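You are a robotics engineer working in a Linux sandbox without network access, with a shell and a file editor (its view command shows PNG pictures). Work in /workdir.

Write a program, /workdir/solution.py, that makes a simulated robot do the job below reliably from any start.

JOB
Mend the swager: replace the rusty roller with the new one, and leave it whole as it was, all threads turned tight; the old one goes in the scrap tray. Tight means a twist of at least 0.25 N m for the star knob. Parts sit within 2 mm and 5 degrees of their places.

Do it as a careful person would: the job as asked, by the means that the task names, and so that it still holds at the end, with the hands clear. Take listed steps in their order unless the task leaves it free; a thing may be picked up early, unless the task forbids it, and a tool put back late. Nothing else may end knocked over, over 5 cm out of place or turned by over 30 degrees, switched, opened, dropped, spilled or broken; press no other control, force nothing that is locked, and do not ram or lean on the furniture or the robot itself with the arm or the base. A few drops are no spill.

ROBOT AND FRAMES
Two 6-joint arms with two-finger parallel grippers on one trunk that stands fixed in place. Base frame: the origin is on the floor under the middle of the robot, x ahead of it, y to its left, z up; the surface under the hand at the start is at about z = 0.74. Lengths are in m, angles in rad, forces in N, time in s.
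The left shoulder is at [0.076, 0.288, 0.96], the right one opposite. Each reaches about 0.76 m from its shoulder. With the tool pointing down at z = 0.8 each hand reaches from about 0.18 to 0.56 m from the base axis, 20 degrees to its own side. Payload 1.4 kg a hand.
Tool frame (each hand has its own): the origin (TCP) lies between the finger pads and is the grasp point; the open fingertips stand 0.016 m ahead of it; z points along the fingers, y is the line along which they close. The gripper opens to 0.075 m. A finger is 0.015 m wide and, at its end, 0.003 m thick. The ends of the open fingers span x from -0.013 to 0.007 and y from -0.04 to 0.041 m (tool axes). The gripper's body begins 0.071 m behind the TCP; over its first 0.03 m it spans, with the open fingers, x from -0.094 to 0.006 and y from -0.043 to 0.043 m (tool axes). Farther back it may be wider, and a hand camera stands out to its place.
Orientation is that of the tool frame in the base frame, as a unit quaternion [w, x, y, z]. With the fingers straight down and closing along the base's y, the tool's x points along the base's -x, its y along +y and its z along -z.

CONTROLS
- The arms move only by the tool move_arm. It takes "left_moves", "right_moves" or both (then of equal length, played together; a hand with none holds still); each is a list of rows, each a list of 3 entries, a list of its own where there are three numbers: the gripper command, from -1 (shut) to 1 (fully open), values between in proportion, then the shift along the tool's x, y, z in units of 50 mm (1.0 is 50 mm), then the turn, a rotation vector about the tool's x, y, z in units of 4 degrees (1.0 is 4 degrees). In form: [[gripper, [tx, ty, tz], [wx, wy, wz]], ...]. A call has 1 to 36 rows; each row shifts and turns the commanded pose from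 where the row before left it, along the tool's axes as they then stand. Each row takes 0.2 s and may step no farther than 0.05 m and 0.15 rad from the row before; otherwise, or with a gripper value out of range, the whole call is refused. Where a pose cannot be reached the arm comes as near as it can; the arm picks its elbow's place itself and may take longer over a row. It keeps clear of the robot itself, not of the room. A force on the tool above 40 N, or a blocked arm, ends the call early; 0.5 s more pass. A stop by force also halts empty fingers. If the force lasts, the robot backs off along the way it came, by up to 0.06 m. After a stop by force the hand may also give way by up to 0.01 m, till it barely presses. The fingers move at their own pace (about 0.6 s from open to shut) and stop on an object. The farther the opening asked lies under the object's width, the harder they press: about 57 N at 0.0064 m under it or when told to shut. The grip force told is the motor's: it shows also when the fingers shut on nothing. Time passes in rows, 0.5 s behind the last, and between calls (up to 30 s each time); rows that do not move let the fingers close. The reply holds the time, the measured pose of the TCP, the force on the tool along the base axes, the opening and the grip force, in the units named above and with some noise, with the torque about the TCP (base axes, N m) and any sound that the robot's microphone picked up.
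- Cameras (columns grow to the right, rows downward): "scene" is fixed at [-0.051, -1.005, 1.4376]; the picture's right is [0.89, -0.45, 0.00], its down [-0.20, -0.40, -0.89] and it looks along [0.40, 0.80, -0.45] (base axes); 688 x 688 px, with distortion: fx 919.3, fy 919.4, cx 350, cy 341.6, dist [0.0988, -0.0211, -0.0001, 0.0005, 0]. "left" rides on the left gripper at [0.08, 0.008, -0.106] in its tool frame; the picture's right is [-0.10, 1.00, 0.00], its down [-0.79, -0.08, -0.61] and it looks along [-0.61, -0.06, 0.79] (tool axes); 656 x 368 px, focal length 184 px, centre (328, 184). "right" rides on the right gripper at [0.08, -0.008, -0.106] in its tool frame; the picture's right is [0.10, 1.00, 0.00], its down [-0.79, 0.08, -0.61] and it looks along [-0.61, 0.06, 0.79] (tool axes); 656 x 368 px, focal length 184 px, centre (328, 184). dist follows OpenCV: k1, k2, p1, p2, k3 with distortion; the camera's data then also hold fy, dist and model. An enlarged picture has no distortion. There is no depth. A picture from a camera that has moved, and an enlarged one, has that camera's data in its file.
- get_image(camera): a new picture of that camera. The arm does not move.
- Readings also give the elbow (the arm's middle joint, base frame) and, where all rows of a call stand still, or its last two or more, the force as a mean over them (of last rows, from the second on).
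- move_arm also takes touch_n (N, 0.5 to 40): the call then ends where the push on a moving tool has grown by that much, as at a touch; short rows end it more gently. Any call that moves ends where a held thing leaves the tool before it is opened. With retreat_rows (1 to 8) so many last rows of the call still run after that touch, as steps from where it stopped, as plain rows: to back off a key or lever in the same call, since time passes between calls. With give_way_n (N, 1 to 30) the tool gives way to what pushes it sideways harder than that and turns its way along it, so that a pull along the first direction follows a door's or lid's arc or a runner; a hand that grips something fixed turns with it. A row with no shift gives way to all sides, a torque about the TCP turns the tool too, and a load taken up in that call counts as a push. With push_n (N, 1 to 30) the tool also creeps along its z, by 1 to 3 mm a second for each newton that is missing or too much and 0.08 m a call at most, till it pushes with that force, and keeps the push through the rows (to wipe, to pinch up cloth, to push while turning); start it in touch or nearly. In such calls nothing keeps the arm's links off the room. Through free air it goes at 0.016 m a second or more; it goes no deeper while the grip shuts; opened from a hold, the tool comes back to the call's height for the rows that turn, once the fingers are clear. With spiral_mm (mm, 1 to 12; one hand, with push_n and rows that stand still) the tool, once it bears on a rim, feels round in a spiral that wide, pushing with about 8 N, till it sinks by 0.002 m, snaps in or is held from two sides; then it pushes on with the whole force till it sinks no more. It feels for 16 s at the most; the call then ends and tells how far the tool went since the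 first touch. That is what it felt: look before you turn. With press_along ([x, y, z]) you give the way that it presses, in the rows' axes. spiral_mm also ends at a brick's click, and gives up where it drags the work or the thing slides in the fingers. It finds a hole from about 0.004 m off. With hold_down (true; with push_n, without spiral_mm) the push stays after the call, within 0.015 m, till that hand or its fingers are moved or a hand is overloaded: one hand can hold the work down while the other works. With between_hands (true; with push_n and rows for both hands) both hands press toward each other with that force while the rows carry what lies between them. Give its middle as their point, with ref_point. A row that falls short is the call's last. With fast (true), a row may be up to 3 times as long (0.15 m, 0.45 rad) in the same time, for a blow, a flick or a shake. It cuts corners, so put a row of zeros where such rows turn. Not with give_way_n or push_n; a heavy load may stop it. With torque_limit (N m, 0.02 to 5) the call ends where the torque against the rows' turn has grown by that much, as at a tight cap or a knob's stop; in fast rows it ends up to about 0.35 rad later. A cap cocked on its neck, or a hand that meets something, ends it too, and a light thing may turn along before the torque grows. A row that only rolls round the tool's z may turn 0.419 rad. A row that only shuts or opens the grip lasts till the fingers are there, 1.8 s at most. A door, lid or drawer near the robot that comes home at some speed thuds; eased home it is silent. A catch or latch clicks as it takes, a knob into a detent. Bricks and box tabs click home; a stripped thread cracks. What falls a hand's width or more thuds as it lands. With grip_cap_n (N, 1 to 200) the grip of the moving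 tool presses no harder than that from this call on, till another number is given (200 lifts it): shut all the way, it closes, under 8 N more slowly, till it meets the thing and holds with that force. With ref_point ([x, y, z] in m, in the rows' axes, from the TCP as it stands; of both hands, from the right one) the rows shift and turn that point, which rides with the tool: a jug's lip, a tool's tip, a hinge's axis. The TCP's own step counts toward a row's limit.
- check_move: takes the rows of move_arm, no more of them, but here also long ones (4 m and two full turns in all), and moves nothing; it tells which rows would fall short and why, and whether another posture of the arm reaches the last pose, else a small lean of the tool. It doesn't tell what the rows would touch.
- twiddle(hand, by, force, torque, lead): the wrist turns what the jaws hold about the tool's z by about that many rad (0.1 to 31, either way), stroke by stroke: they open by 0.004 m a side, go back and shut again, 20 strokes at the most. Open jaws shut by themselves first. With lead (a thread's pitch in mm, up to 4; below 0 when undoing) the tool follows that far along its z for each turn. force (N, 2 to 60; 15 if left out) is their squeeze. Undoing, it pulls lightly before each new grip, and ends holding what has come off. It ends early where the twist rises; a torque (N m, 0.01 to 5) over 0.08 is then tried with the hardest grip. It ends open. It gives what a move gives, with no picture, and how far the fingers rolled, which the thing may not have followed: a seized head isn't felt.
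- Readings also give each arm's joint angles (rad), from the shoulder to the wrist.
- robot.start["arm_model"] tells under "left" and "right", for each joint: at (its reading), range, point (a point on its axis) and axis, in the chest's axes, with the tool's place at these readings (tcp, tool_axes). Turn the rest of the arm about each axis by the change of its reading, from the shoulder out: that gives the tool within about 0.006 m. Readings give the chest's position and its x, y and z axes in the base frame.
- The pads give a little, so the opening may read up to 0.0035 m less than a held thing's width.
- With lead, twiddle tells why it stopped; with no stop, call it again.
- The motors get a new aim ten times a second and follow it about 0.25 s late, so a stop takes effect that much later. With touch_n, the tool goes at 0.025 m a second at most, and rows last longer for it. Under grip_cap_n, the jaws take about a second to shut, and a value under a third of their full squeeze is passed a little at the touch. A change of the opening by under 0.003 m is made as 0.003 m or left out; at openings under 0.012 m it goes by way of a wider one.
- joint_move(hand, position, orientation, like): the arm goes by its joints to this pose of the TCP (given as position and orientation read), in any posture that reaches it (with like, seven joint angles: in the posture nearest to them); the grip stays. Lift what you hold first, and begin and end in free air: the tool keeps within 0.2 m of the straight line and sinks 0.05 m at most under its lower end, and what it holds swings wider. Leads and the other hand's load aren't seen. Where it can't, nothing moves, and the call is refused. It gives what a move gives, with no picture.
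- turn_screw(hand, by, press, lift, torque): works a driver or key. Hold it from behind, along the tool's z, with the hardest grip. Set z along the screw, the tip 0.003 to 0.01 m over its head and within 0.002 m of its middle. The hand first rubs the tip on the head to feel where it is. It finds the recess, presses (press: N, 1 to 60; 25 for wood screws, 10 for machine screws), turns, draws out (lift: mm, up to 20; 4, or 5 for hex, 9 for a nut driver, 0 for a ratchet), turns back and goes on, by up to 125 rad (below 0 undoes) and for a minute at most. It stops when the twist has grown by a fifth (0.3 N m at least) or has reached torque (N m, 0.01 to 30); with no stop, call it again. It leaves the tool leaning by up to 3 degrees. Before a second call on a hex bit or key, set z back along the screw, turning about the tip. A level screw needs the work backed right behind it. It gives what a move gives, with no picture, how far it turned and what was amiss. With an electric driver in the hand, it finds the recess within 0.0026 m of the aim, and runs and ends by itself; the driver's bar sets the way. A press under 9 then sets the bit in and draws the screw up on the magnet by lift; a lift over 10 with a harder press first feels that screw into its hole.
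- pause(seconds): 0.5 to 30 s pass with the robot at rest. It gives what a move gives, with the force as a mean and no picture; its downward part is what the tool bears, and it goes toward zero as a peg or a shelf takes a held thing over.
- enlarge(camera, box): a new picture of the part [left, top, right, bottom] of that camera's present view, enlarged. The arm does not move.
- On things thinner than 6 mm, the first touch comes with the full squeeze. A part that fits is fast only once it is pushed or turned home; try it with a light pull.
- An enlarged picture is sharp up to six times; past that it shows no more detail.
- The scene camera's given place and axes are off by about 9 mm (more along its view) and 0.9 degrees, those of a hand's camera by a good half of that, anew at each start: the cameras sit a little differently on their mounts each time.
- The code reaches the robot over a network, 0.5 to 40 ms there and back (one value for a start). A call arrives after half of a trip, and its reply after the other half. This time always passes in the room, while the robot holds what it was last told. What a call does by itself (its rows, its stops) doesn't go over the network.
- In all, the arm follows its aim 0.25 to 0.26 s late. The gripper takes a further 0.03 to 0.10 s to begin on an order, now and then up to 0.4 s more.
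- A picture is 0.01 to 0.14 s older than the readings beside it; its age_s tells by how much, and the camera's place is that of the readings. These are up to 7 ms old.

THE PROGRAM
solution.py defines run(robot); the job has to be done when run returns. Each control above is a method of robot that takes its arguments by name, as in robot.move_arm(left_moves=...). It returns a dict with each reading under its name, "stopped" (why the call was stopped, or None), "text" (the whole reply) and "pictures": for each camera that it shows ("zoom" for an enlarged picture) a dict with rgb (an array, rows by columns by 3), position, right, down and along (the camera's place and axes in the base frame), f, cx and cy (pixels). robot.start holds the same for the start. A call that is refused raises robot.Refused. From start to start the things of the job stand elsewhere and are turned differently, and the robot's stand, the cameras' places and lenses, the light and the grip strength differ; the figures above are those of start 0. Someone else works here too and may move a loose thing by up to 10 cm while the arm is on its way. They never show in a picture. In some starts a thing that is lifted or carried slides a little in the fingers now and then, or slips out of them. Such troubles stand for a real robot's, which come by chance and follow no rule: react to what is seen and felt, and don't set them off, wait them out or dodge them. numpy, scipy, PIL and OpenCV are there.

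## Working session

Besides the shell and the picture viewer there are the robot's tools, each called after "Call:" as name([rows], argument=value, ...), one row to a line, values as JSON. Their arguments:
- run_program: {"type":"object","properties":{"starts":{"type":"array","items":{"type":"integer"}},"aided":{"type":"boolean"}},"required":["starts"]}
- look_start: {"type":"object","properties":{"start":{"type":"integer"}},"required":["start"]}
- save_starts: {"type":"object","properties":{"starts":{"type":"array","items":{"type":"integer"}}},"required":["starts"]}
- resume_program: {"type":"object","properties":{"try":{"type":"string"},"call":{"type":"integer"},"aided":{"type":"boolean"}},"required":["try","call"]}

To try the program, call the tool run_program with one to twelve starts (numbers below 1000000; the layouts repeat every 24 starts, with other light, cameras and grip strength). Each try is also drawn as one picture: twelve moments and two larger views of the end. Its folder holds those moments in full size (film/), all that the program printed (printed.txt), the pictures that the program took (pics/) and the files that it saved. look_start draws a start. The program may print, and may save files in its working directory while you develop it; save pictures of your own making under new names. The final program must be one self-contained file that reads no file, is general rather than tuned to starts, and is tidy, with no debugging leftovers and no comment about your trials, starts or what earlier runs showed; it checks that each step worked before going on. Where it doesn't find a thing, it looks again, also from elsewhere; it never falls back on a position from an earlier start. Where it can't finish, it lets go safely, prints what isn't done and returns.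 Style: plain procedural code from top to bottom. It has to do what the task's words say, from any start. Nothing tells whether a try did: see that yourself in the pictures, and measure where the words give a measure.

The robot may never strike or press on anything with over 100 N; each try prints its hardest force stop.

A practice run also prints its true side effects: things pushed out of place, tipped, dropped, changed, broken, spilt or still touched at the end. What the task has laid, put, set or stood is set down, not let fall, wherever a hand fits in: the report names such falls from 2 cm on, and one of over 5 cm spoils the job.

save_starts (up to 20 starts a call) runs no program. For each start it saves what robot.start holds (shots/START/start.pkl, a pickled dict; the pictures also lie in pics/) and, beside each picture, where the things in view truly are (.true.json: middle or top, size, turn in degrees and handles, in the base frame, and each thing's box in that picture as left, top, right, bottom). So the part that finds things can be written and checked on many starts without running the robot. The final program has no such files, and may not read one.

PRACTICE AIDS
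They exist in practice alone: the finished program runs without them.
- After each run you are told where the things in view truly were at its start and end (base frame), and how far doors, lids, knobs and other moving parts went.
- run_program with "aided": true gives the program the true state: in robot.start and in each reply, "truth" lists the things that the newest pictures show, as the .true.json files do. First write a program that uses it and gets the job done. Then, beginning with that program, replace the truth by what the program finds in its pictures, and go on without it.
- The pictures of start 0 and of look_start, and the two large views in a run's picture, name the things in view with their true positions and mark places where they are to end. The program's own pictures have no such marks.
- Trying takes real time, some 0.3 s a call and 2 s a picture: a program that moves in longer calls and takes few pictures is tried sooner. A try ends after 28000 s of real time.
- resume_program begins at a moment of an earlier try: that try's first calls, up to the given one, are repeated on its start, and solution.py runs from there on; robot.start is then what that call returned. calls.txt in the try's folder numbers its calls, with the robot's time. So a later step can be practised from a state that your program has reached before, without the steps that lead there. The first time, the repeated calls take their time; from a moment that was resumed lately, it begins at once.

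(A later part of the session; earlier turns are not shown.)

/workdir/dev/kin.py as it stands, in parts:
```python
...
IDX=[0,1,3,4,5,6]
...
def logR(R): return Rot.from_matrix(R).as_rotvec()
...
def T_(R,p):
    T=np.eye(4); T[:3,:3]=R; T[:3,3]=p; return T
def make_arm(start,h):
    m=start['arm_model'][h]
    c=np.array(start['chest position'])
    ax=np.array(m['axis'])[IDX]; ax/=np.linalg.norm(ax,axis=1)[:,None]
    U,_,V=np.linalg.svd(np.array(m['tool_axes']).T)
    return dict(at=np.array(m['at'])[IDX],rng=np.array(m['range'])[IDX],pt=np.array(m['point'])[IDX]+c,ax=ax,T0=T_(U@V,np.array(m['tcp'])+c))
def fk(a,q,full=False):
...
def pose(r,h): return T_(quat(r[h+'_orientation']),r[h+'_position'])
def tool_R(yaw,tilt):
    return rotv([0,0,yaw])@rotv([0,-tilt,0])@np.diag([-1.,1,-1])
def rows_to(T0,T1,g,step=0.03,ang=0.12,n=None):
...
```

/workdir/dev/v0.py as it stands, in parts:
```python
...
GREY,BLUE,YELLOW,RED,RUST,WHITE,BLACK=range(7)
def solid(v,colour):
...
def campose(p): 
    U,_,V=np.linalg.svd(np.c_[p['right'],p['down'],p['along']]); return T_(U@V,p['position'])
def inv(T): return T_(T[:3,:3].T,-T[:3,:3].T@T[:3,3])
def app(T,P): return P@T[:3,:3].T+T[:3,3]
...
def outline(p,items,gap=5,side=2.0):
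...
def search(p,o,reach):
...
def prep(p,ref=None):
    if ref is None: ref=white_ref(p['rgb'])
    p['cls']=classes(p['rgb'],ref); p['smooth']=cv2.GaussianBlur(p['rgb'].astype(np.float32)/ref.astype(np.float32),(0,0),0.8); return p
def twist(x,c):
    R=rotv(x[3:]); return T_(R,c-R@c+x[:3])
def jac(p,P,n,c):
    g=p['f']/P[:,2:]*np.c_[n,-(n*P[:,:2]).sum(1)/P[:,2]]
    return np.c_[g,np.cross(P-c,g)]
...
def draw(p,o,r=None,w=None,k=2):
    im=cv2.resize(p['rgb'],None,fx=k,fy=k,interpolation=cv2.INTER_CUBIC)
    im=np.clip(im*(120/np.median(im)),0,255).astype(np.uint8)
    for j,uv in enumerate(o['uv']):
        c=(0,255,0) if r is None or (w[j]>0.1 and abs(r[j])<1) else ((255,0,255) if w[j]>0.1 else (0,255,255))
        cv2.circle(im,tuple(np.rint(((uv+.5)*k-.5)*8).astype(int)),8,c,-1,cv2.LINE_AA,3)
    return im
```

View /tmp/a.png

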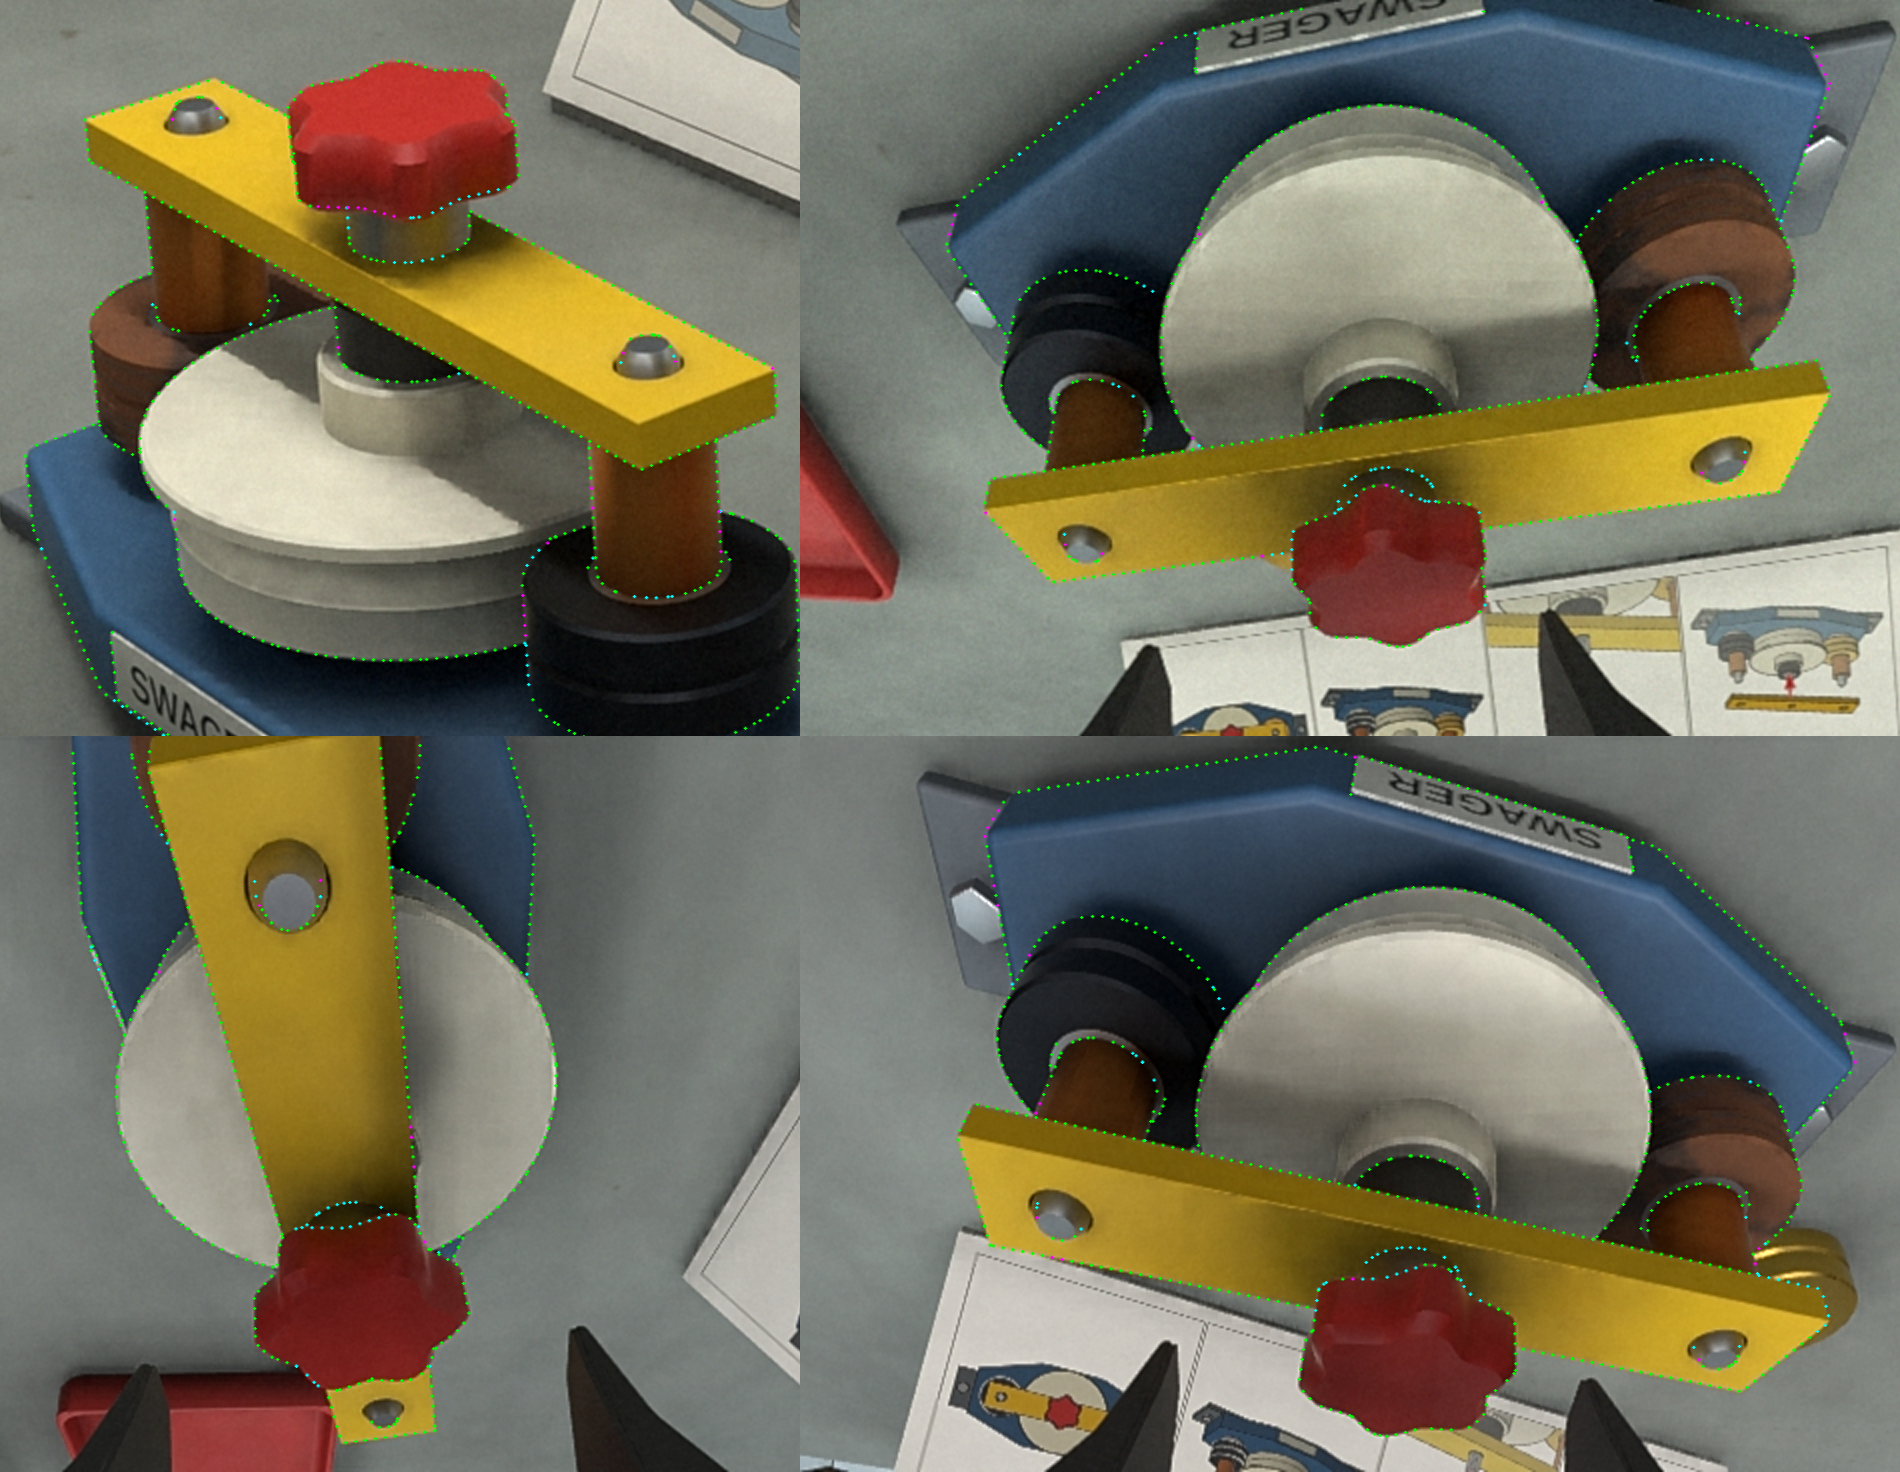

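```bash
cd /workdir/dev; cat > cal0.py <<'E'
from v0 import *
G,Ts=pickle.load(open('/tmp/geo.pkl','rb'))
k=0
for run in ('005_start11','005_start5'):
    D=pickle.load(open(f'../runs/{run}/log.pkl','rb')); Ls=[l for l in D['log'] if l['tag']!='finger']
    for h in ('left','right'):
        a=make_arm(D['start'],h); rowsA=[];rowsb=[];DQ=[]
        for j,l in enumerate(Ls):
            if l['cam']!=h: continue
            Cr=campose(l['zoom']); Ct=T_(np.eye(3),D['S'])@inv(Ts[k+j]); Mr=pose(l['read'],h)
            X=inv(Mr)@Cr
            q=np.array(l['read'][h+'_joint angles'])[IDX]; F,J,P=fk(a,q,True)
            Mt=Ct@inv(X); e=np.r_[Mt[:3,3]-Mr[:3,3],logR(Mt[:3,:3]@Mr[:3,:3].T)]
            R=Mr[:3,:3]; B=np.zeros((6,6)); B[:3,:3]=R; B[3:,3:]=R
            B[:3,3:]=np.cross(R.T,Mr[:3,3]-Cr[:3,3]).T
            rowsA.append(np.c_[J,B]); rowsb.append(e); DQ.append(np.linalg.solve(J,e))
            print(h,q,'e',e[:3]*1000,np.degrees(e[3:]),'dq',np.degrees(DQ[-1]))
        print(X[:3,3],X[:3,:3].ravel())
        W=np.tile([1/.0003]*3+[1/.001]*3,len(rowsA)); A=np.vstack(rowsA)*W[:,None]; b=np.concatenate(rowsb)*W
        x=np.linalg.solve(A.T@A+np.diag(1/np.array([.04]*6+[.003]*3+[.006]*3)**2),A.T@b)
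        print('joint',np.degrees(x[:6]),'mount',x[6:9]*1000,np.degrees(x[9:]))
        r=((b-A@x)/W).reshape(-1,6); print(np.c_[r[:,:3]*1000,np.degrees(r[:,3:])].round(2))
    k+=len(Ls)
E
python cal0.py
```

```text
left [0.691 0.565 1.264 0.967 1.597 0.089] e [-8.185 -0.067  7.659] [-0.43  -2.754  2.203] dq [ 1.321 -4.151  5.114 -3.284  2.533  2.834]
left [0.688 0.663 1.239 0.897 1.597 0.087] e [-9.537 -1.748  7.416] [-0.388 -2.798  1.995] dq [ 1.541 -4.319  5.795 -3.809  2.579  2.836]
left [0.754 0.56  1.407 0.813 1.838 0.599] e [-10.636  -3.591   7.813] [-0.973 -2.95   2.093] dq [ 1.931 -3.732  4.625 -2.805  2.649  3.422]
left [ 0.588  0.628  1.262  1.016  1.241 -0.946] e [-2.447  1.744  6.62 ] [ 0.543 -2.512  1.766] dq [ 0.753 -3.177  3.753 -3.055  2.382  2.134]
left [ 0.527  0.508  1.503  0.826  1.408 -0.456] e [-5.482  1.504  7.57 ] [ 0.347 -2.514  1.887] dq [ 0.898 -3.558  3.914 -2.714  2.327  2.217]
left [0.675 0.616 1.117 1.323 1.632 0.674] e [-7.744 -3.468  6.743] [ 0.079 -3.302  1.781] dq [ 1.762 -4.018  4.63  -2.935  2.42   3.355]
left [0.75  0.103 2.257 0.307 1.691 0.227] e [-7.9    0.262  8.569] [-1.046 -2.447  2.304] dq [ 1.81  -3.83   2.845 -1.125  2.682  3.271]
[ 0.079  0.008 -0.106] [-0.096 -0.787 -0.61   0.995 -0.077 -0.057 -0.002 -0.612  0.791]
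joint [ 1.494 -2.055  2.146 -2.423  2.235  2.852] mount [ 6.388  1.38  -4.39 ] [-0.329  0.017 -0.048]
[[ 0.09  1.08 -0.55 -0.02 -0.02  0.1 ]
 [-1.35  0.13 -1.53  0.   -0.06 -0.1 ]
 [-0.6   1.04 -0.76  0.05  0.08  0.04]
 [-0.86 -0.38 -0.54  0.03 -0.2  -0.06]
 [-0.22 -0.02  0.34  0.   -0.01 -0.13]
 [ 0.25  1.05 -0.73 -0.22 -0.12  0.17]
 [ 0.48 -1.68  3.87  0.03  0.1   0.06]]
right [0.691 0.562 1.248 0.981 1.6   0.087] e [-4.815 -9.799  5.213] [-2.258  0.186 -0.684] dq [ 0.073 -0.843 -0.125  2.554  1.783  0.154]
right [0.686 0.66  1.225 0.913 1.6   0.086] e [-5.935 -8.425  5.401] [-2.287  0.196 -0.447] dq [ 0.285 -0.951  0.088  2.468  1.796  0.134]
right [0.749 0.559 1.407 0.815 1.833 0.599] e [-6.795 -7.686  4.177] [-2.034  0.252 -0.684] dq [ 0.419 -0.952  0.291  2.383  1.623  0.588]
right [ 0.588  0.625  1.269  1.012  1.246 -0.939] e [  0.722 -10.964   5.131] [-2.576  0.068 -0.44 ] dq [-0.408  0.073 -1.645  3.213  2.055 -0.486]
right [ 0.527  0.511  1.503  0.822  1.41  -0.456] e [-3.48  -9.611  5.952] [-2.296  0.473 -0.415] dq [-0.17  -0.604 -0.738  2.953  1.739 -0.296]
right [0.672 0.627 1.094 1.337 1.632 0.672] e [-4.039 -5.565  7.64 ] [-2.154  0.118 -0.438] dq [ 0.369  0.026 -1.815  3.263  1.674  0.671]
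right [0.754 0.105 2.262 0.29  1.695 0.229] e [ -5.148 -12.853   4.14 ] [-2.131  0.32  -0.796] dq [-0.272 -1.91   0.534  3.049  1.425 -0.158]
[ 0.079 -0.007 -0.106] [ 0.099 -0.787 -0.609  0.995  0.078  0.06   0.    -0.612  0.791]
joint [0.311 0.296 0.254 0.634 1.792 0.288] mount [  1.232  -2.144 -11.241] [0.056 0.43  0.04 ]
[[-0.2  -0.38 -0.1  -0.01 -0.04 -0.05]
 [-1.06  1.01  0.1  -0.04 -0.04  0.17]
 [ 0.62 -0.1  -0.95 -0.05  0.09 -0.04]
 [ 0.56 -0.36  0.55 -0.04 -0.03 -0.01]
 [-0.13  0.79  0.6   0.11  0.03  0.14]
 [ 0.13  1.24  0.73  0.   -0.13 -0.27]
 [ 1.12 -2.01 -0.8  -0.06  0.11  0.04]]
left [0.627 0.749 0.948 1.086 1.578 0.028] e [-3.993  2.697  4.909] [ 0.443 -1.971 -1.421] dq [ 0.512 -3.313  4.798 -2.832  1.1   -1.383]
left [0.623 0.869 0.885 1.04  1.578 0.021] e [-5.221  1.39   4.857] [ 0.448 -1.979 -1.702] dq [ 0.689 -3.788  5.935 -3.503  1.083 -1.47 ]
left [0.679 0.721 1.145 0.895 1.805 0.525] e [-6.695  0.939  4.068] [ 0.703 -1.568 -1.436] dq [ 0.886 -2.735  4.003 -2.304  1.218 -1.11 ]
left [ 0.536  0.845  0.888  1.187  1.237 -0.993] e [1.167 2.599 4.676] [ 0.064 -2.356 -1.607] dq [ 0.062 -2.545  3.578 -2.407  0.888 -1.888]
left [ 0.471  0.693  1.215  0.937  1.388 -0.51 ] e [-2.501  3.381  5.25 ] [ 0.406 -2.066 -1.706] dq [ 0.204 -2.747  3.541 -2.115  0.804 -1.847]
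left [0.604 0.871 0.684 1.503 1.62  0.6  ] e [-4.332 -0.571  5.153] [ 0.125 -1.692 -1.702] dq [ 0.818 -3.375  4.8   -2.795  0.987 -0.971]
left [0.651 0.23  2.101 0.323 1.648 0.141] e [-4.974  4.219  5.7  ] [ 0.679 -1.828 -1.295] dq [ 0.614 -2.627  2.277 -0.8    1.137 -1.378]
[ 0.079  0.007 -0.106] [-0.099 -0.788 -0.608  0.995 -0.079 -0.06  -0.001 -0.611  0.792]
joint [ 0.559 -1.17   1.453 -1.468  0.865 -1.4  ] mount [ 4.827  0.363 -3.695] [-0.194 -0.119  0.035]
[[ 0.11  0.6  -0.38 -0.01 -0.05  0.11]
 [-1.37 -0.29 -0.89 -0.01 -0.06 -0.15]
 [-0.31  0.96 -1.11  0.05  0.06  0.01]
 [-0.57 -0.44 -0.22  0.05 -0.17  0.01]
 [-0.66 -0.16  0.46 -0.04  0.   -0.12]
 [ 0.25  0.17 -0.55 -0.24 -0.1   0.19]
 [ 0.9   0.18  2.73  0.09  0.08  0.03]]
right [0.627 0.747 0.946 1.089 1.578 0.03 ] e [  2.168 -11.372  -4.406] [-2.3    0.703  0.797] dq [-0.77   0.919 -0.9    1.886  0.806 -1.977]
right [0.623 0.855 0.897 1.037 1.578 0.026] e [  1.502 -10.465  -4.649] [-2.292  0.712  1.036] dq [-0.617  1.046 -1.131  1.986  0.786 -2.051]
right [0.677 0.717 1.155 0.895 1.805 0.531] e [  0.089 -12.338  -5.456] [-2.658  1.029  0.841] dq [-0.708  0.55  -0.059  1.508  0.761 -2.018]
right [ 0.532  0.855  0.873  1.194  1.232 -1.   ] e [ 4.621 -5.158 -4.374] [-1.509  0.873  0.981] dq [-0.527  3.15  -4.935  3.887  0.508 -1.759]
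right [ 0.471  0.702  1.201  0.944  1.388 -0.506] e [ 2.679 -7.371 -4.   ] [-1.697  0.96   1.118] dq [-0.593  1.791 -2.38   2.575  0.534 -1.983]
right [0.607 0.871 0.681 1.499 1.62  0.599] e [ -0.732 -11.193  -2.145] [-2.192  0.922  0.965] dq [-0.563  0.55  -0.467  1.845  1.131 -1.639]
right [0.646 0.227 2.11  0.319 1.648 0.134] e [  2.627 -12.297  -4.366] [-2.545  0.903  0.706] dq [-1.3    0.898 -0.678  1.842  0.38  -2.476]
[ 0.079 -0.008 -0.106] [ 0.095 -0.787 -0.61   0.995  0.075  0.059 -0.    -0.613  0.79 ]
joint [-0.134  1.149 -0.723  1.749  0.786 -1.581] mount [-1.259 -4.991 -1.699] [ 0.134 -0.242  0.14 ]
[[-0.27 -0.65  0.23 -0.04 -0.07 -0.09]
 [-0.53  0.58  0.33 -0.05 -0.07  0.14]
 [ 0.67  0.21 -0.87 -0.02  0.11  0.02]
 [ 0.93 -0.16  0.31  0.03  0.07  0.01]
 [-0.32  0.82  0.27  0.07  0.02  0.17]
 [ 0.15  1.24  1.29 -0.03 -0.16 -0.25]
 [ 0.83 -1.39 -1.46 -0.09  0.17 -0.  ]]
```

```bash
cd /workdir; cat > dev/e3.py <<'E'
import pickle
def run(robot):
    st=robot.start; log=[]
    arms={h:make_arm(st,h) for h in ('left','right')}
    C={h:pose(st,h) for h in arms}; last=[st]
    def go(h,T,g=1.0):
        r=robot.move_arm(**{h+'_moves':rows_to(C[h],T,g)+[[g,[0,0,0],[0,0,0]]]*4}); C[h]=T.copy(); last[0]=r
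    def shot(cam,box,tag,h):
        z=robot.enlarge(camera=cam,box=box)['pictures']['zoom']
        log.append(dict(tag=tag,cam=cam,hand=h,zoom=z,read={k:v for k,v in last[0].items() if k!='pictures'}))
    for h,s in (('left',1),('right',-1)):
        T=C[h].copy(); T[2,3]=1.0; go(h,T)
        home=T_(tool_R(s*0.1,-0.1),[0.27,s*0.30,0.90 if s>0 else 0.93]); go(h,home)
        for g in (1,0.0,-1):
            go(h,home,g); shot(h,[198,130,458,276],'finger',h)
        go(h,home,1)
        p=st['pictures']['scene']; d=home[:3,3]+[0.01,0,0.03]-p['position']; u=p['cx']+p['f']*(d@p['right'])/(d@p['along']); v=p['cy']+p['f']*(d@p['down'])/(d@p['along']); hw=0.085*p['f']/(d@p['along'])
        if hw<u<688-hw and hw<v<688-hw: shot('scene',[int(u-hw),int(v-hw),int(u+hw),int(v+hw)],'side',h)
        go(h,T_(tool_R(-s*0.3,0.1),[0.26,s*0.30,1.0]))
    pickle.dump(dict(log=log),open('log.pkl','wb'))
E
cat dev/kin.py dev/e3.py > solution.py
```

```text
(no output)
```

Call:
run_program(starts=[0,2,8,9,12,16,17,22])

```text
start 0: the program ran to its end; ended at 28 s after 22 calls; force stops 0; side effects: none; picture: runs/006_start0/film.png
truly, at the start (base frame, m): new roller middle [0.529, 0.267, 0.752], turned 114.0 degrees; black roller middle [0.48, -0.078, 0.792], turned -90.0 degrees; beading disc middle [0.48, 0.0, 0.801], turned -90.0 degrees; ring spacer middle [0.48, 0.0, 0.83], turned -90.0 degrees; bronze collar middle [0.48, 0.078, 0.82], turned -90.0 degrees; bronze collar middle [0.48, -0.078, 0.82], turned -90.0 degrees; bridge bar middle [0.48, 0.0, 0.843], turned -90.0 degrees; star knob middle [0.48, 0.0, 0.862], turned -90.0 degrees; rusty roller middle [0.48, 0.078, 0.792], turned -90.0 degrees; scrap tray top [0.413, -0.27, 0.744],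 turned -108.0 degrees; scrap tray middle [0.413, -0.27, 0.752], turned -108.0 degrees
truly, at the end (base frame, m): new roller middle [0.529, 0.267, 0.752], turned 114.0 degrees; black roller middle [0.48, -0.078, 0.792], turned -90.0 degrees; beading disc middle [0.48, 0.0, 0.801], turned -90.0 degrees; ring spacer middle [0.48, 0.0, 0.83], turned -90.0 degrees; bronze collar middle [0.48, 0.078, 0.82], turned -90.0 degrees; bronze collar middle [0.48, -0.078, 0.82], turned -90.0 degrees; bridge bar middle [0.48, 0.0, 0.843], turned -90.0 degrees; star knob middle [0.48, 0.0, 0.862], turned -90.0 degrees; rusty roller middle [0.48, 0.078, 0.792], turned -90.0 degrees; scrap tray top [0.413, -0.27, 0.744], turned -108.0 degrees; scrap tray middle [0.413, -0.27, 0.752], turned -108.0 degrees

start 2: the program ran to its end; ended at 27 s after 22 calls; force stops 0; side effects: none; picture: runs/006_start2/film.png
truly, at the start (base frame, m): new roller middle [0.596, 0.275, 0.752], turned 59.0 degrees; black roller middle [0.48, 0.022, 0.792], turned -90.0 degrees; beading disc middle [0.48, 0.1, 0.801], turned -90.0 degrees; ring spacer middle [0.48, 0.1, 0.83], turned -90.0 degrees; bronze collar middle [0.48, 0.178, 0.82], turned -90.0 degrees; bronze collar middle [0.48, 0.022, 0.82], turned -90.0 degrees; bridge bar middle [0.48, 0.1, 0.843], turned -90.0 degrees; star knob middle [0.48, 0.1, 0.862], turned -90.0 degrees; rusty roller middle [0.48, 0.178, 0.792], turned -90.0 degrees; scrap tray top [0.489, -0.194, 0.744], turned -127.0 degrees; scrap tray middle [0.489, -0.194, 0.752], turned -127.0 degrees
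truly, at the end (base frame, m): new roller middle [0.596, 0.275, 0.752], turned 59.0 degrees; black roller middle [0.48, 0.022, 0.792], turned -90.0 degrees; beading disc middle [0.48, 0.1, 0.801], turned -90.0 degrees; ring spacer middle [0.48, 0.1, 0.83], turned -90.0 degrees; bronze collar middle [0.48, 0.178, 0.82], turned -90.0 degrees; bronze collar middle [0.48, 0.022, 0.82], turned -90.0 degrees; bridge bar middle [0.48, 0.1, 0.843], turned -90.0 degrees; star knob middle [0.48, 0.1, 0.862], turned -90.0 degrees; rusty roller middle [0.48, 0.178, 0.792], turned -90.0 degrees; scrap tray top [0.489, -0.194, 0.744], turned -127.0 degrees; scrap tray middle [0.489, -0.194, 0.752], turned -127.0 degrees

start 8: the program ran to its end; ended at 26 s after 22 calls; force stops 0; side effects: none; picture: runs/006_start8/film.png
truly, at the start (base frame, m): new roller middle [0.541, -0.062, 0.752], turned 46.0 degrees; black roller middle [0.43, -0.178, 0.792], turned -90.0 degrees; beading disc middle [0.43, -0.1, 0.801], turned -90.0 degrees; ring spacer middle [0.43, -0.1, 0.83], turned -90.0 degrees; bronze collar middle [0.43, -0.022, 0.82], turned -90.0 degrees; bronze collar middle [0.43, -0.178, 0.82], turned -90.0 degrees; bridge bar middle [0.43, -0.1, 0.843], turned -90.0 degrees; star knob middle [0.43, -0.1, 0.862], turned -90.0 degrees; rusty roller middle [0.43, -0.022, 0.792], turned -90.0 degrees; scrap tray top [0.419, -0.374, 0.744], turned -124.0 degrees; scrap tray middle [0.419, -0.374, 0.752], turned -124.0 degrees
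truly, at the end (base frame, m): new roller middle [0.541, -0.062, 0.752], turned 46.0 degrees; black roller middle [0.43, -0.178, 0.792], turned -90.0 degrees; beading disc middle [0.43, -0.1, 0.801], turned -90.0 degrees; ring spacer middle [0.43, -0.1, 0.83], turned -90.0 degrees; bronze collar middle [0.43, -0.022, 0.82], turned -90.0 degrees; bronze collar middle [0.43, -0.178, 0.82], turned -90.0 degrees; bridge bar middle [0.43, -0.1, 0.843], turned -90.0 degrees; star knob middle [0.43, -0.1, 0.862], turned -90.0 degrees; rusty roller middle [0.43, -0.022, 0.792], turned -90.0 degrees; scrap tray top [0.419, -0.374, 0.744], turned -124.0 degrees; scrap tray middle [0.419, -0.374, 0.752], turned -124.0 degrees

start 9: the program ran to its end; ended at 28 s after 22 calls; force stops 0; side effects: none; picture: runs/006_start9/film.png
truly, at the start (base frame, m): new roller middle [0.518, 0.06, 0.752], turned 59.0 degrees; black roller middle [0.43, -0.078, 0.792], turned -90.0 degrees; beading disc middle [0.43, 0.0, 0.801], turned -90.0 degrees; ring spacer middle [0.43, 0.0, 0.83], turned -90.0 degrees; bronze collar middle [0.43, 0.078, 0.82], turned -90.0 degrees; bronze collar middle [0.43, -0.078, 0.82], turned -90.0 degrees; bridge bar middle [0.43, 0.0, 0.843], turned -90.0 degrees; star knob middle [0.43, 0.0, 0.862], turned -90.0 degrees; rusty roller middle [0.43, 0.078, 0.792], turned -90.0 degrees; scrap tray top [0.459, -0.26, 0.744], turned -106.0 degrees; scrap tray middle [0.459, -0.26, 0.752], turned -106.0 degrees
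truly, at the end (base frame, m): new roller middle [0.518, 0.06, 0.752], turned 59.0 degrees; black roller middle [0.43, -0.078, 0.792], turned -90.0 degrees; beading disc middle [0.43, 0.0, 0.801], turned -90.0 degrees; ring spacer middle [0.43, 0.0, 0.83], turned -90.0 degrees; bronze collar middle [0.43, 0.078, 0.82], turned -90.0 degrees; bronze collar middle [0.43, -0.078, 0.82], turned -90.0 degrees; bridge bar middle [0.43, 0.0, 0.843], turned -90.0 degrees; star knob middle [0.43, 0.0, 0.862], turned -90.0 degrees; rusty roller middle [0.43, 0.078, 0.792], turned -90.0 degrees; scrap tray top [0.459, -0.26, 0.744], turned -106.0 degrees; scrap tray middle [0.459, -0.26, 0.752], turned -106.0 degrees

start 12: the program ran to its end; ended at 27 s after 22 calls; force stops 0; side effects: none; picture: runs/006_start12/film.png
truly, at the start (base frame, m): new roller middle [0.595, 0.082, 0.752], turned 153.0 degrees; black roller middle [0.48, 0.022, 0.792], turned -90.0 degrees; beading disc middle [0.48, 0.1, 0.801], turned -90.0 degrees; ring spacer middle [0.48, 0.1, 0.83], turned -90.0 degrees; bronze collar middle [0.48, 0.178, 0.82], turned -90.0 degrees; bronze collar middle [0.48, 0.022, 0.82], turned -90.0 degrees; bridge bar middle [0.48, 0.1, 0.843], turned -90.0 degrees; star knob middle [0.48, 0.1, 0.862], turned -90.0 degrees; rusty roller middle [0.48, 0.178, 0.792], turned -90.0 degrees; scrap tray top [0.404, -0.16, 0.744], turned -81.0 degrees; scrap tray middle [0.404, -0.16, 0.752], turned -81.0 degrees
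truly, at the end (base frame, m): new roller middle [0.595, 0.082, 0.752], turned 153.0 degrees; black roller middle [0.48, 0.022, 0.792], turned -90.0 degrees; beading disc middle [0.48, 0.1, 0.801], turned -90.0 degrees; ring spacer middle [0.48, 0.1, 0.83], turned -90.0 degrees; bronze collar middle [0.48, 0.178, 0.82], turned -90.0 degrees; bronze collar middle [0.48, 0.022, 0.82], turned -90.0 degrees; bridge bar middle [0.48, 0.1, 0.843], turned -90.0 degrees; star knob middle [0.48, 0.1, 0.862], turned -90.0 degrees; rusty roller middle [0.48, 0.178, 0.792], turned -90.0 degrees; scrap tray top [0.404, -0.16, 0.744], turned -81.0 degrees; scrap tray middle [0.404, -0.16, 0.752], turned -81.0 degrees

start 16: the program ran to its end; ended at 27 s after 22 calls; force stops 0; side effects: none; picture: runs/006_start16/film.png
truly, at the start (base frame, m): new roller middle [0.605, 0.223, 0.752], turned 51.0 degrees; black roller middle [0.48, 0.022, 0.792], turned -90.0 degrees; beading disc middle [0.48, 0.1, 0.801], turned -90.0 degrees; ring spacer middle [0.48, 0.1, 0.83], turned -90.0 degrees; bronze collar middle [0.48, 0.178, 0.82], turned -90.0 degrees; bronze collar middle [0.48, 0.022, 0.82], turned -90.0 degrees; bridge bar middle [0.48, 0.1, 0.843], turned -90.0 degrees; star knob middle [0.48, 0.1, 0.862], turned -90.0 degrees; rusty roller middle [0.48, 0.178, 0.792], turned -90.0 degrees; scrap tray top [0.372, -0.201, 0.744], turned -78.0 degrees; scrap tray middle [0.372, -0.201, 0.752], turned -78.0 degrees
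truly, at the end (base frame, m): new roller middle [0.605, 0.223, 0.752], turned 51.0 degrees; black roller middle [0.48, 0.022, 0.792], turned -90.0 degrees; beading disc middle [0.48, 0.1, 0.801], turned -90.0 degrees; ring spacer middle [0.48, 0.1, 0.83], turned -90.0 degrees; bronze collar middle [0.48, 0.178, 0.82], turned -90.0 degrees; bronze collar middle [0.48, 0.022, 0.82], turned -90.0 degrees; bridge bar middle [0.48, 0.1, 0.843], turned -90.0 degrees; star knob middle [0.48, 0.1, 0.862], turned -90.0 degrees; rusty roller middle [0.48, 0.178, 0.792], turned -90.0 degrees; scrap tray top [0.372, -0.201, 0.744], turned -78.0 degrees; scrap tray middle [0.372, -0.201, 0.752], turned -78.0 degrees

start 17: the program ran to its end; ended at 26 s after 22 calls; force stops 0; side effects: none; picture: runs/006_start17/film.png
truly, at the start (base frame, m): new roller middle [0.51, 0.162, 0.752], turned 77.0 degrees; black roller middle [0.48, -0.128, 0.792], turned -90.0 degrees; beading disc middle [0.48, -0.05, 0.801], turned -90.0 degrees; ring spacer middle [0.48, -0.05, 0.83], turned -90.0 degrees; bronze collar middle [0.48, 0.028, 0.82], turned -90.0 degrees; bronze collar middle [0.48, -0.128, 0.82], turned -90.0 degrees; bridge bar middle [0.48, -0.05, 0.843], turned -90.0 degrees; star knob middle [0.48, -0.05, 0.862], turned -90.0 degrees; rusty roller middle [0.48, 0.028, 0.792], turned -90.0 degrees; scrap tray top [0.372, -0.254, 0.744], turned -53.0 degrees; scrap tray middle [0.372, -0.254, 0.752], turned -53.0 degrees
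truly, at the end (base frame, m): new roller middle [0.51, 0.162, 0.752], turned 77.0 degrees; black roller middle [0.48, -0.128, 0.792], turned -90.0 degrees; beading disc middle [0.48, -0.05, 0.801], turned -90.0 degrees; ring spacer middle [0.48, -0.05, 0.83], turned -90.0 degrees; bronze collar middle [0.48, 0.028, 0.82], turned -90.0 degrees; bronze collar middle [0.48, -0.128, 0.82], turned -90.0 degrees; bridge bar middle [0.48, -0.05, 0.843], turned -90.0 degrees; star knob middle [0.48, -0.05, 0.862], turned -90.0 degrees; rusty roller middle [0.48, 0.028, 0.792], turned -90.0 degrees; scrap tray top [0.372, -0.254, 0.744], turned -53.0 degrees; scrap tray middle [0.372, -0.254, 0.752], turned -53.0 degrees

start 22: the program ran to its end; ended at 26 s after 22 calls; force stops 0; side effects: none; picture: runs/006_start22/film.png
truly, at the start (base frame, m): new roller middle [0.345, 0.203, 0.752], turned -154.0 degrees; black roller middle [0.48, -0.178, 0.792], turned -90.0 degrees; beading disc middle [0.48, -0.1, 0.801], turned -90.0 degrees; ring spacer middle [0.48, -0.1, 0.83], turned -90.0 degrees; bronze collar middle [0.48, -0.022, 0.82], turned -90.0 degrees; bronze collar middle [0.48, -0.178, 0.82], turned -90.0 degrees; bridge bar middle [0.48, -0.1, 0.843], turned -90.0 degrees; star knob middle [0.48, -0.1, 0.862], turned -90.0 degrees; rusty roller middle [0.48, -0.022, 0.792], turned -90.0 degrees; scrap tray top [0.487, -0.419, 0.744], turned -66.0 degrees; scrap tray middle [0.487, -0.419, 0.752], turned -66.0 degrees
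truly, at the end (base frame, m): new roller middle [0.345, 0.203, 0.752], turned -154.0 degrees; black roller middle [0.48, -0.178, 0.792], turned -90.0 degrees; beading disc middle [0.48, -0.1, 0.801], turned -90.0 degrees; ring spacer middle [0.48, -0.1, 0.83], turned -90.0 degrees; bronze collar middle [0.48, -0.022, 0.82], turned -90.0 degrees; bronze collar middle [0.48, -0.178, 0.82], turned -90.0 degrees; bridge bar middle [0.48, -0.1, 0.843], turned -90.0 degrees; star knob middle [0.48, -0.1, 0.862], turned -90.0 degrees; rusty roller middle [0.48, -0.022, 0.792], turned -90.0 degrees; scrap tray top [0.487, -0.419, 0.744], turned -66.0 degrees; scrap tray middle [0.487, -0.419, 0.752], turned -66.0 degrees
```

```bash
cd /workdir/dev; cat > fv.py <<'E'
from v0 import *
import glob
from PIL import Image
side=[];fin=[]
for f in sorted(glob.glob('../runs/006*/log.pkl')):
    for l in pickle.load(open(f,'rb'))['log']:
        (side if l['tag']=='side' else fin).append(l)
print(len(side),len(fin),[l['read'][l['hand']+'_width'] for l in fin[:6]])
def br(im): return (255*(im/255.)**0.55).astype(np.uint8)
top=np.hstack([cv2.resize(br(l['zoom']['rgb']),(492,492),interpolation=cv2.INTER_AREA) for l in side[:4]])
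rows=[np.hstack([br(l['zoom']['rgb']) for l in fin[i:i+3]]) for i in (6,9)]
Image.fromarray(np.vstack([top]+rows)).save('/tmp/a.png')
E
python fv.py
```

```text
16 48 [0.0752, 0.038, 0.0, 0.0752, 0.038, 0.0]
```

View /tmp/a.png

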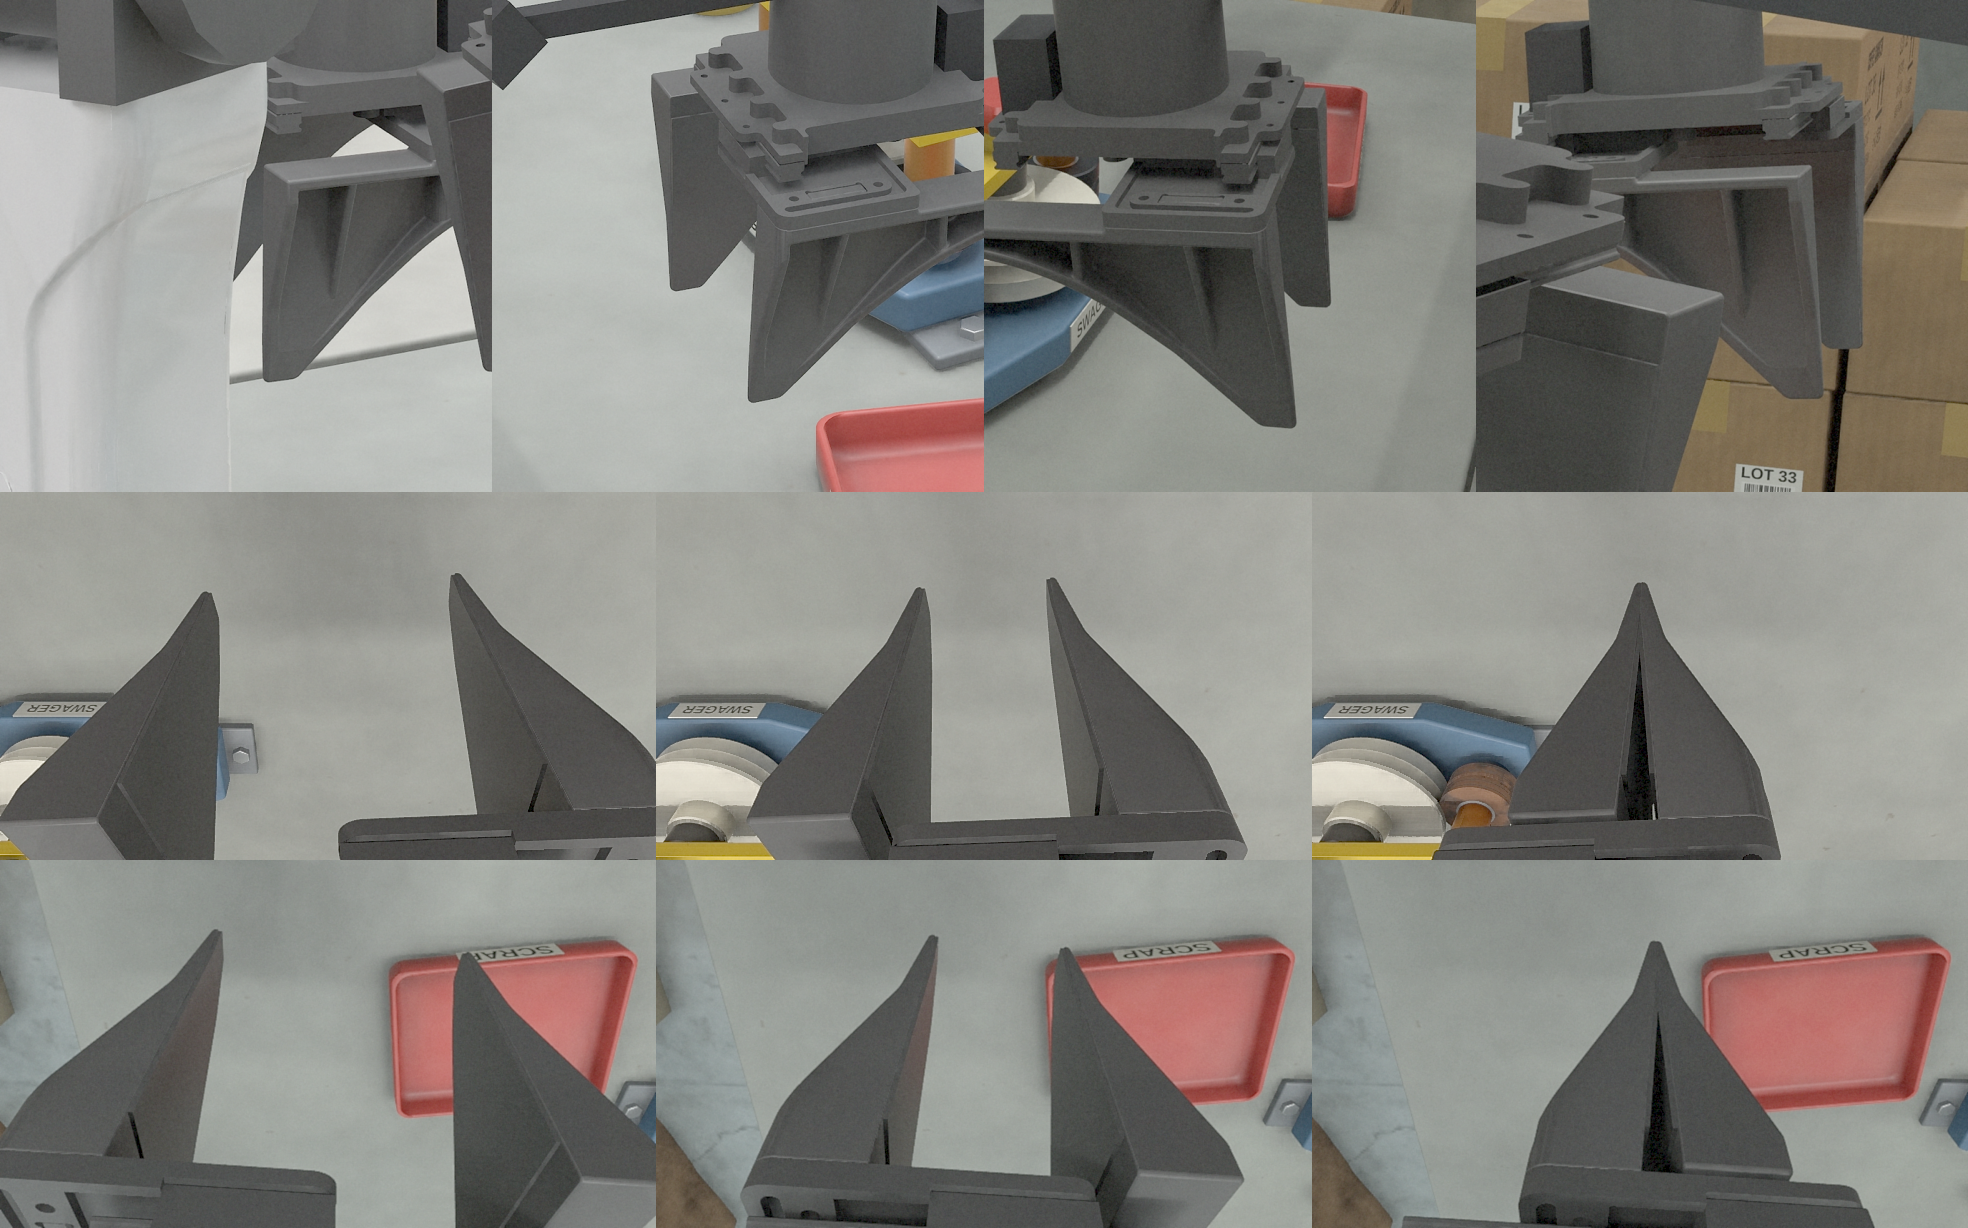

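```bash
cd /workdir/dev; cat > fin.py <<'E'
from v0 import *
import glob
from PIL import Image
G=dict(z0=16,xf0=5.5,xb0=-6,t0=2.8,zr=14.5,xfr=6.5,z1=-3,xf1=6.5,xb1=-21,t1=7,zi=0,z2=-42,xf2=6.5,xb2=-55,t2=21,i2=2.5,xo2=6.5,xo1=6.5,ib2=2.5,ib1=0.)
def fmodel(g):
    s0=[(g['xf0'],0,g['z0']),(g['xb0'],0,g['z0']),(g['xf0'],g['t0']*.8,g['z0']),(g['xb0'],g['t0']*.8,g['z0']),(g['xfr'],0,g['zr']),(g['xfr'],g['t0'],g['zr'])]
    s1=[(g['xf1'],0,g['z1']),(g['xb1'],g['ib1'],g['z1']),(g['xo1'],g['t1'],g['z1']),(g['xb1'],g['t1'],g['z1'])]
    s2=[(g['xf2'],g['i2'],g['z2']),(g['xb2'],g['ib2'],g['z2']),(g['xo2'],g['t2'],g['z2']),(g['xb2'],g['t2'],g['z2'])]
    return [np.array(s0+s1)/1000,np.array(s1+s2)/1000]
def fitems(V,w,X):
    out=[]
    for s in (1,-1):
        for v in V: out.append((solid(v*[1,s,1]+[0,s*w/2,0],BLACK),X))
    return out
def nominal(h):
    s=1 if h=='left' else -1
    return None
if __name__=='__main__':
    groups=[]
    for f in sorted(glob.glob('../runs/006*/log.pkl')):
        L=pickle.load(open(f,'rb'))['log']
        for h in ('left','right'):
            ls=[l for l in L if l['tag']=='finger' and l['hand']==h]
            groups.append(dict(h=h,pics=[prep(dict(l['zoom'])) for l in ls],w=[l['read'][h+'_width'] for l in ls],X0=inv(campose(ls[0]['zoom']))@pose(ls[0]['read'],h)))
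            groups[-1]['X']=groups[-1]['X0'].copy()
    for g in groups[:4]: print(inv(g['X0'])[:3].ravel())
    keys=list(G); nk=len(keys); G0=dict(G); SG=dict(z0=.01,z2=.01,ib1=.3)
    for reach in (30,20,12,8,5,4,3,3,2,2,2):
        V=fmodel(G); A=np.vstack(V); off0=[0,len(V[0])]*2
        dV=np.stack([(np.vstack(fmodel({**G,k:G[k]+.01}))-A)/.01 for k in keys],-1)
        Js=[];offs=[];ws=[];os_=[];x0=[G0[k]-G[k] for k in keys]
        for j,g in enumerate(groups):
            D=g['X0']@inv(g['X']); x0+=list(D[:3,3])+list(logR(D[:3,:3]))
            for p,w in zip(g['pics'],g['w']):
                o=outline(p,fitems(V,w,g['X'])); zt=app(inv(g['X']),o['P'])[:,2]; o={k:v[(zt>-0.036)&(o['uv'][:,1]<300)] for k,v in o.items()}
                off,wt=search(p,o,reach); Jc=jac(p,o['P'],o['n'],np.zeros(3)); t=o['t'][:,None,None]; b=np.array(off0)[o['i']]
                dP=((1-t)*dV[b+o['a']]+t*dV[b+o['b']])*np.c_[np.ones(len(b)),np.where(o['i']<2,1,-1),np.ones(len(b))][:,:,None]
                J=np.zeros((len(off),nk+6*len(groups))); J[:,:nk]=np.einsum('ni,nik->nk',Jc[:,:3]@g['X'][:3,:3],dP); J[:,nk+6*j:nk+6*j+6]=Jc
                Js.append(J);offs.append(off);ws.append(wt);os_.append(o)
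        J=np.vstack(Js);off=np.concatenate(offs);w=np.concatenate(ws); x=np.zeros(J.shape[1]); x0=np.array(x0)
        pr=1/np.r_[[SG.get(k,3 if reach<13 else .3) for k in keys],np.tile([.003]*3+[.005]*3,len(groups))]**2
        for it in range(6):
            r=off-J@x; ww=w/(1+(r/(reach*(0.5 if it<2 else 0.2)))**2); H=J.T@(J*ww[:,None])+np.diag(pr); x=np.linalg.solve(H,J.T@(ww*off)+pr*x0)
        G={k:G[k]+x[i] for i,k in enumerate(keys)}
        for j,g in enumerate(groups): g['X']=twist(x[nk+6*j:nk+6*j+6],np.zeros(3))@g['X']
        r=off-J@x; print(reach,np.mean((w>.1)&(np.abs(r)<1)).round(3),np.median(np.abs(r[w>.1])).round(3))
    s=np.sqrt(np.diag(np.linalg.inv(H)))
    print(', '.join(f'{k}={G[k]:.2f}({s[i]:.2f})' for i,k in enumerate(keys)))
    E=np.array([np.r_[(inv(g['X'])[:3,3]-inv(g['X0'])[:3,3])*1000,np.degrees(logR(g['X'][:3,:3].T@g['X0'][:3,:3]))] for g in groups]); print(E.round(2),E.mean(0),E.std(0))
    pickle.dump(G,open('/tmp/fin.pkl','wb'))
    sp=np.cumsum([len(o) for o in offs])[:-1]; rs=np.split(r,sp); ws=np.split(w,sp); pics=[p for g in groups for p in g['pics']]
    Image.fromarray(np.hstack([draw(pics[k],os_[k],rs[k],ws[k])[100:,200:1100] for k in (6,10)])).save('/tmp/a.png')
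E
time python fin.py
```

```text
[-0.097 -0.786 -0.611  0.08   0.995 -0.077 -0.06   0.008 -0.    -0.614  0.789 -0.106]
[ 0.096 -0.786 -0.611  0.08   0.995  0.075  0.06  -0.008 -0.001 -0.614  0.789 -0.105]
[-0.097 -0.786 -0.61   0.08   0.995 -0.078 -0.059  0.008 -0.001 -0.613  0.79  -0.106]
[ 0.099 -0.787 -0.609  0.08   0.995  0.077  0.061 -0.008 -0.001 -0.612  0.791 -0.106]
30 0.492 0.84
20 0.605 0.75
12 0.674 0.638
8 0.647 0.554
5 0.659 0.508
4 0.672 0.394
3 0.687 0.33
3 0.686 0.301
2 0.69 0.248
2 0.686 0.228
2 0.687 0.216
z0=16.00(0.01), xf0=4.31(0.64), xb0=-6.55(0.65), t0=2.05(0.06), zr=9.60(0.32), xfr=8.83(0.65), z1=-1.27(0.28), xf1=8.61(0.63), xb1=-21.58(0.68), t1=6.26(0.12), zi=0.00(3.00), z2=-42.00(0.01), xf2=6.50(3.00), xb2=-58.17(0.96), t2=18.12(0.11), i2=2.50(3.00), xo2=6.91(0.63), xo1=-2.78(0.72), ib2=2.68(0.14), ib1=0.16(0.06)
[[  2.68  -0.72  -4.27  -0.02   0.04  -0.2 ]
 [  1.68   3.65  -1.03   0.22  -0.09   0.23]
 [  2.31  -0.47  -0.54   0.42   0.07  -0.4 ]
 [ -1.37  -3.01  -2.65   0.72   0.05   0.06]
 [  0.24   0.39   3.6   -0.07   0.16  -0.26]
 [  7.42  -1.89   2.08   0.37   0.07  -0.12]
 [ -2.87   2.78  -1.38  -0.38  -0.05  -0.03]
 [  1.9    0.17  -5.21   0.07  -0.11   0.2 ]
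 [  0.59  -0.09  -0.72  -0.25  -0.04  -0.33]
 [  7.11   3.15   1.33   0.59   0.21  -0.25]
 [  5.42  -5.34  -5.67  -0.21  -0.23   0.55]
 [ -3.16   4.36   4.29   0.24  -0.19  -0.44]
 [ -2.87  -0.27  -0.14   0.35   0.21  -0.37]
 [  4.36   8.14  -3.76   0.03  -0.01  -0.06]
 [ -0.48   5.19   5.22  -0.2    0.09  -0.08]
 [-13.17  -0.59   5.84  -0.04  -0.12   0.44]] [ 0.612  0.966 -0.188  0.115  0.003 -0.065] [4.805 3.268 3.542 0.306 0.129 0.287]
real	0m6.116s
user	0m6.637s
sys	0m0.878s
```

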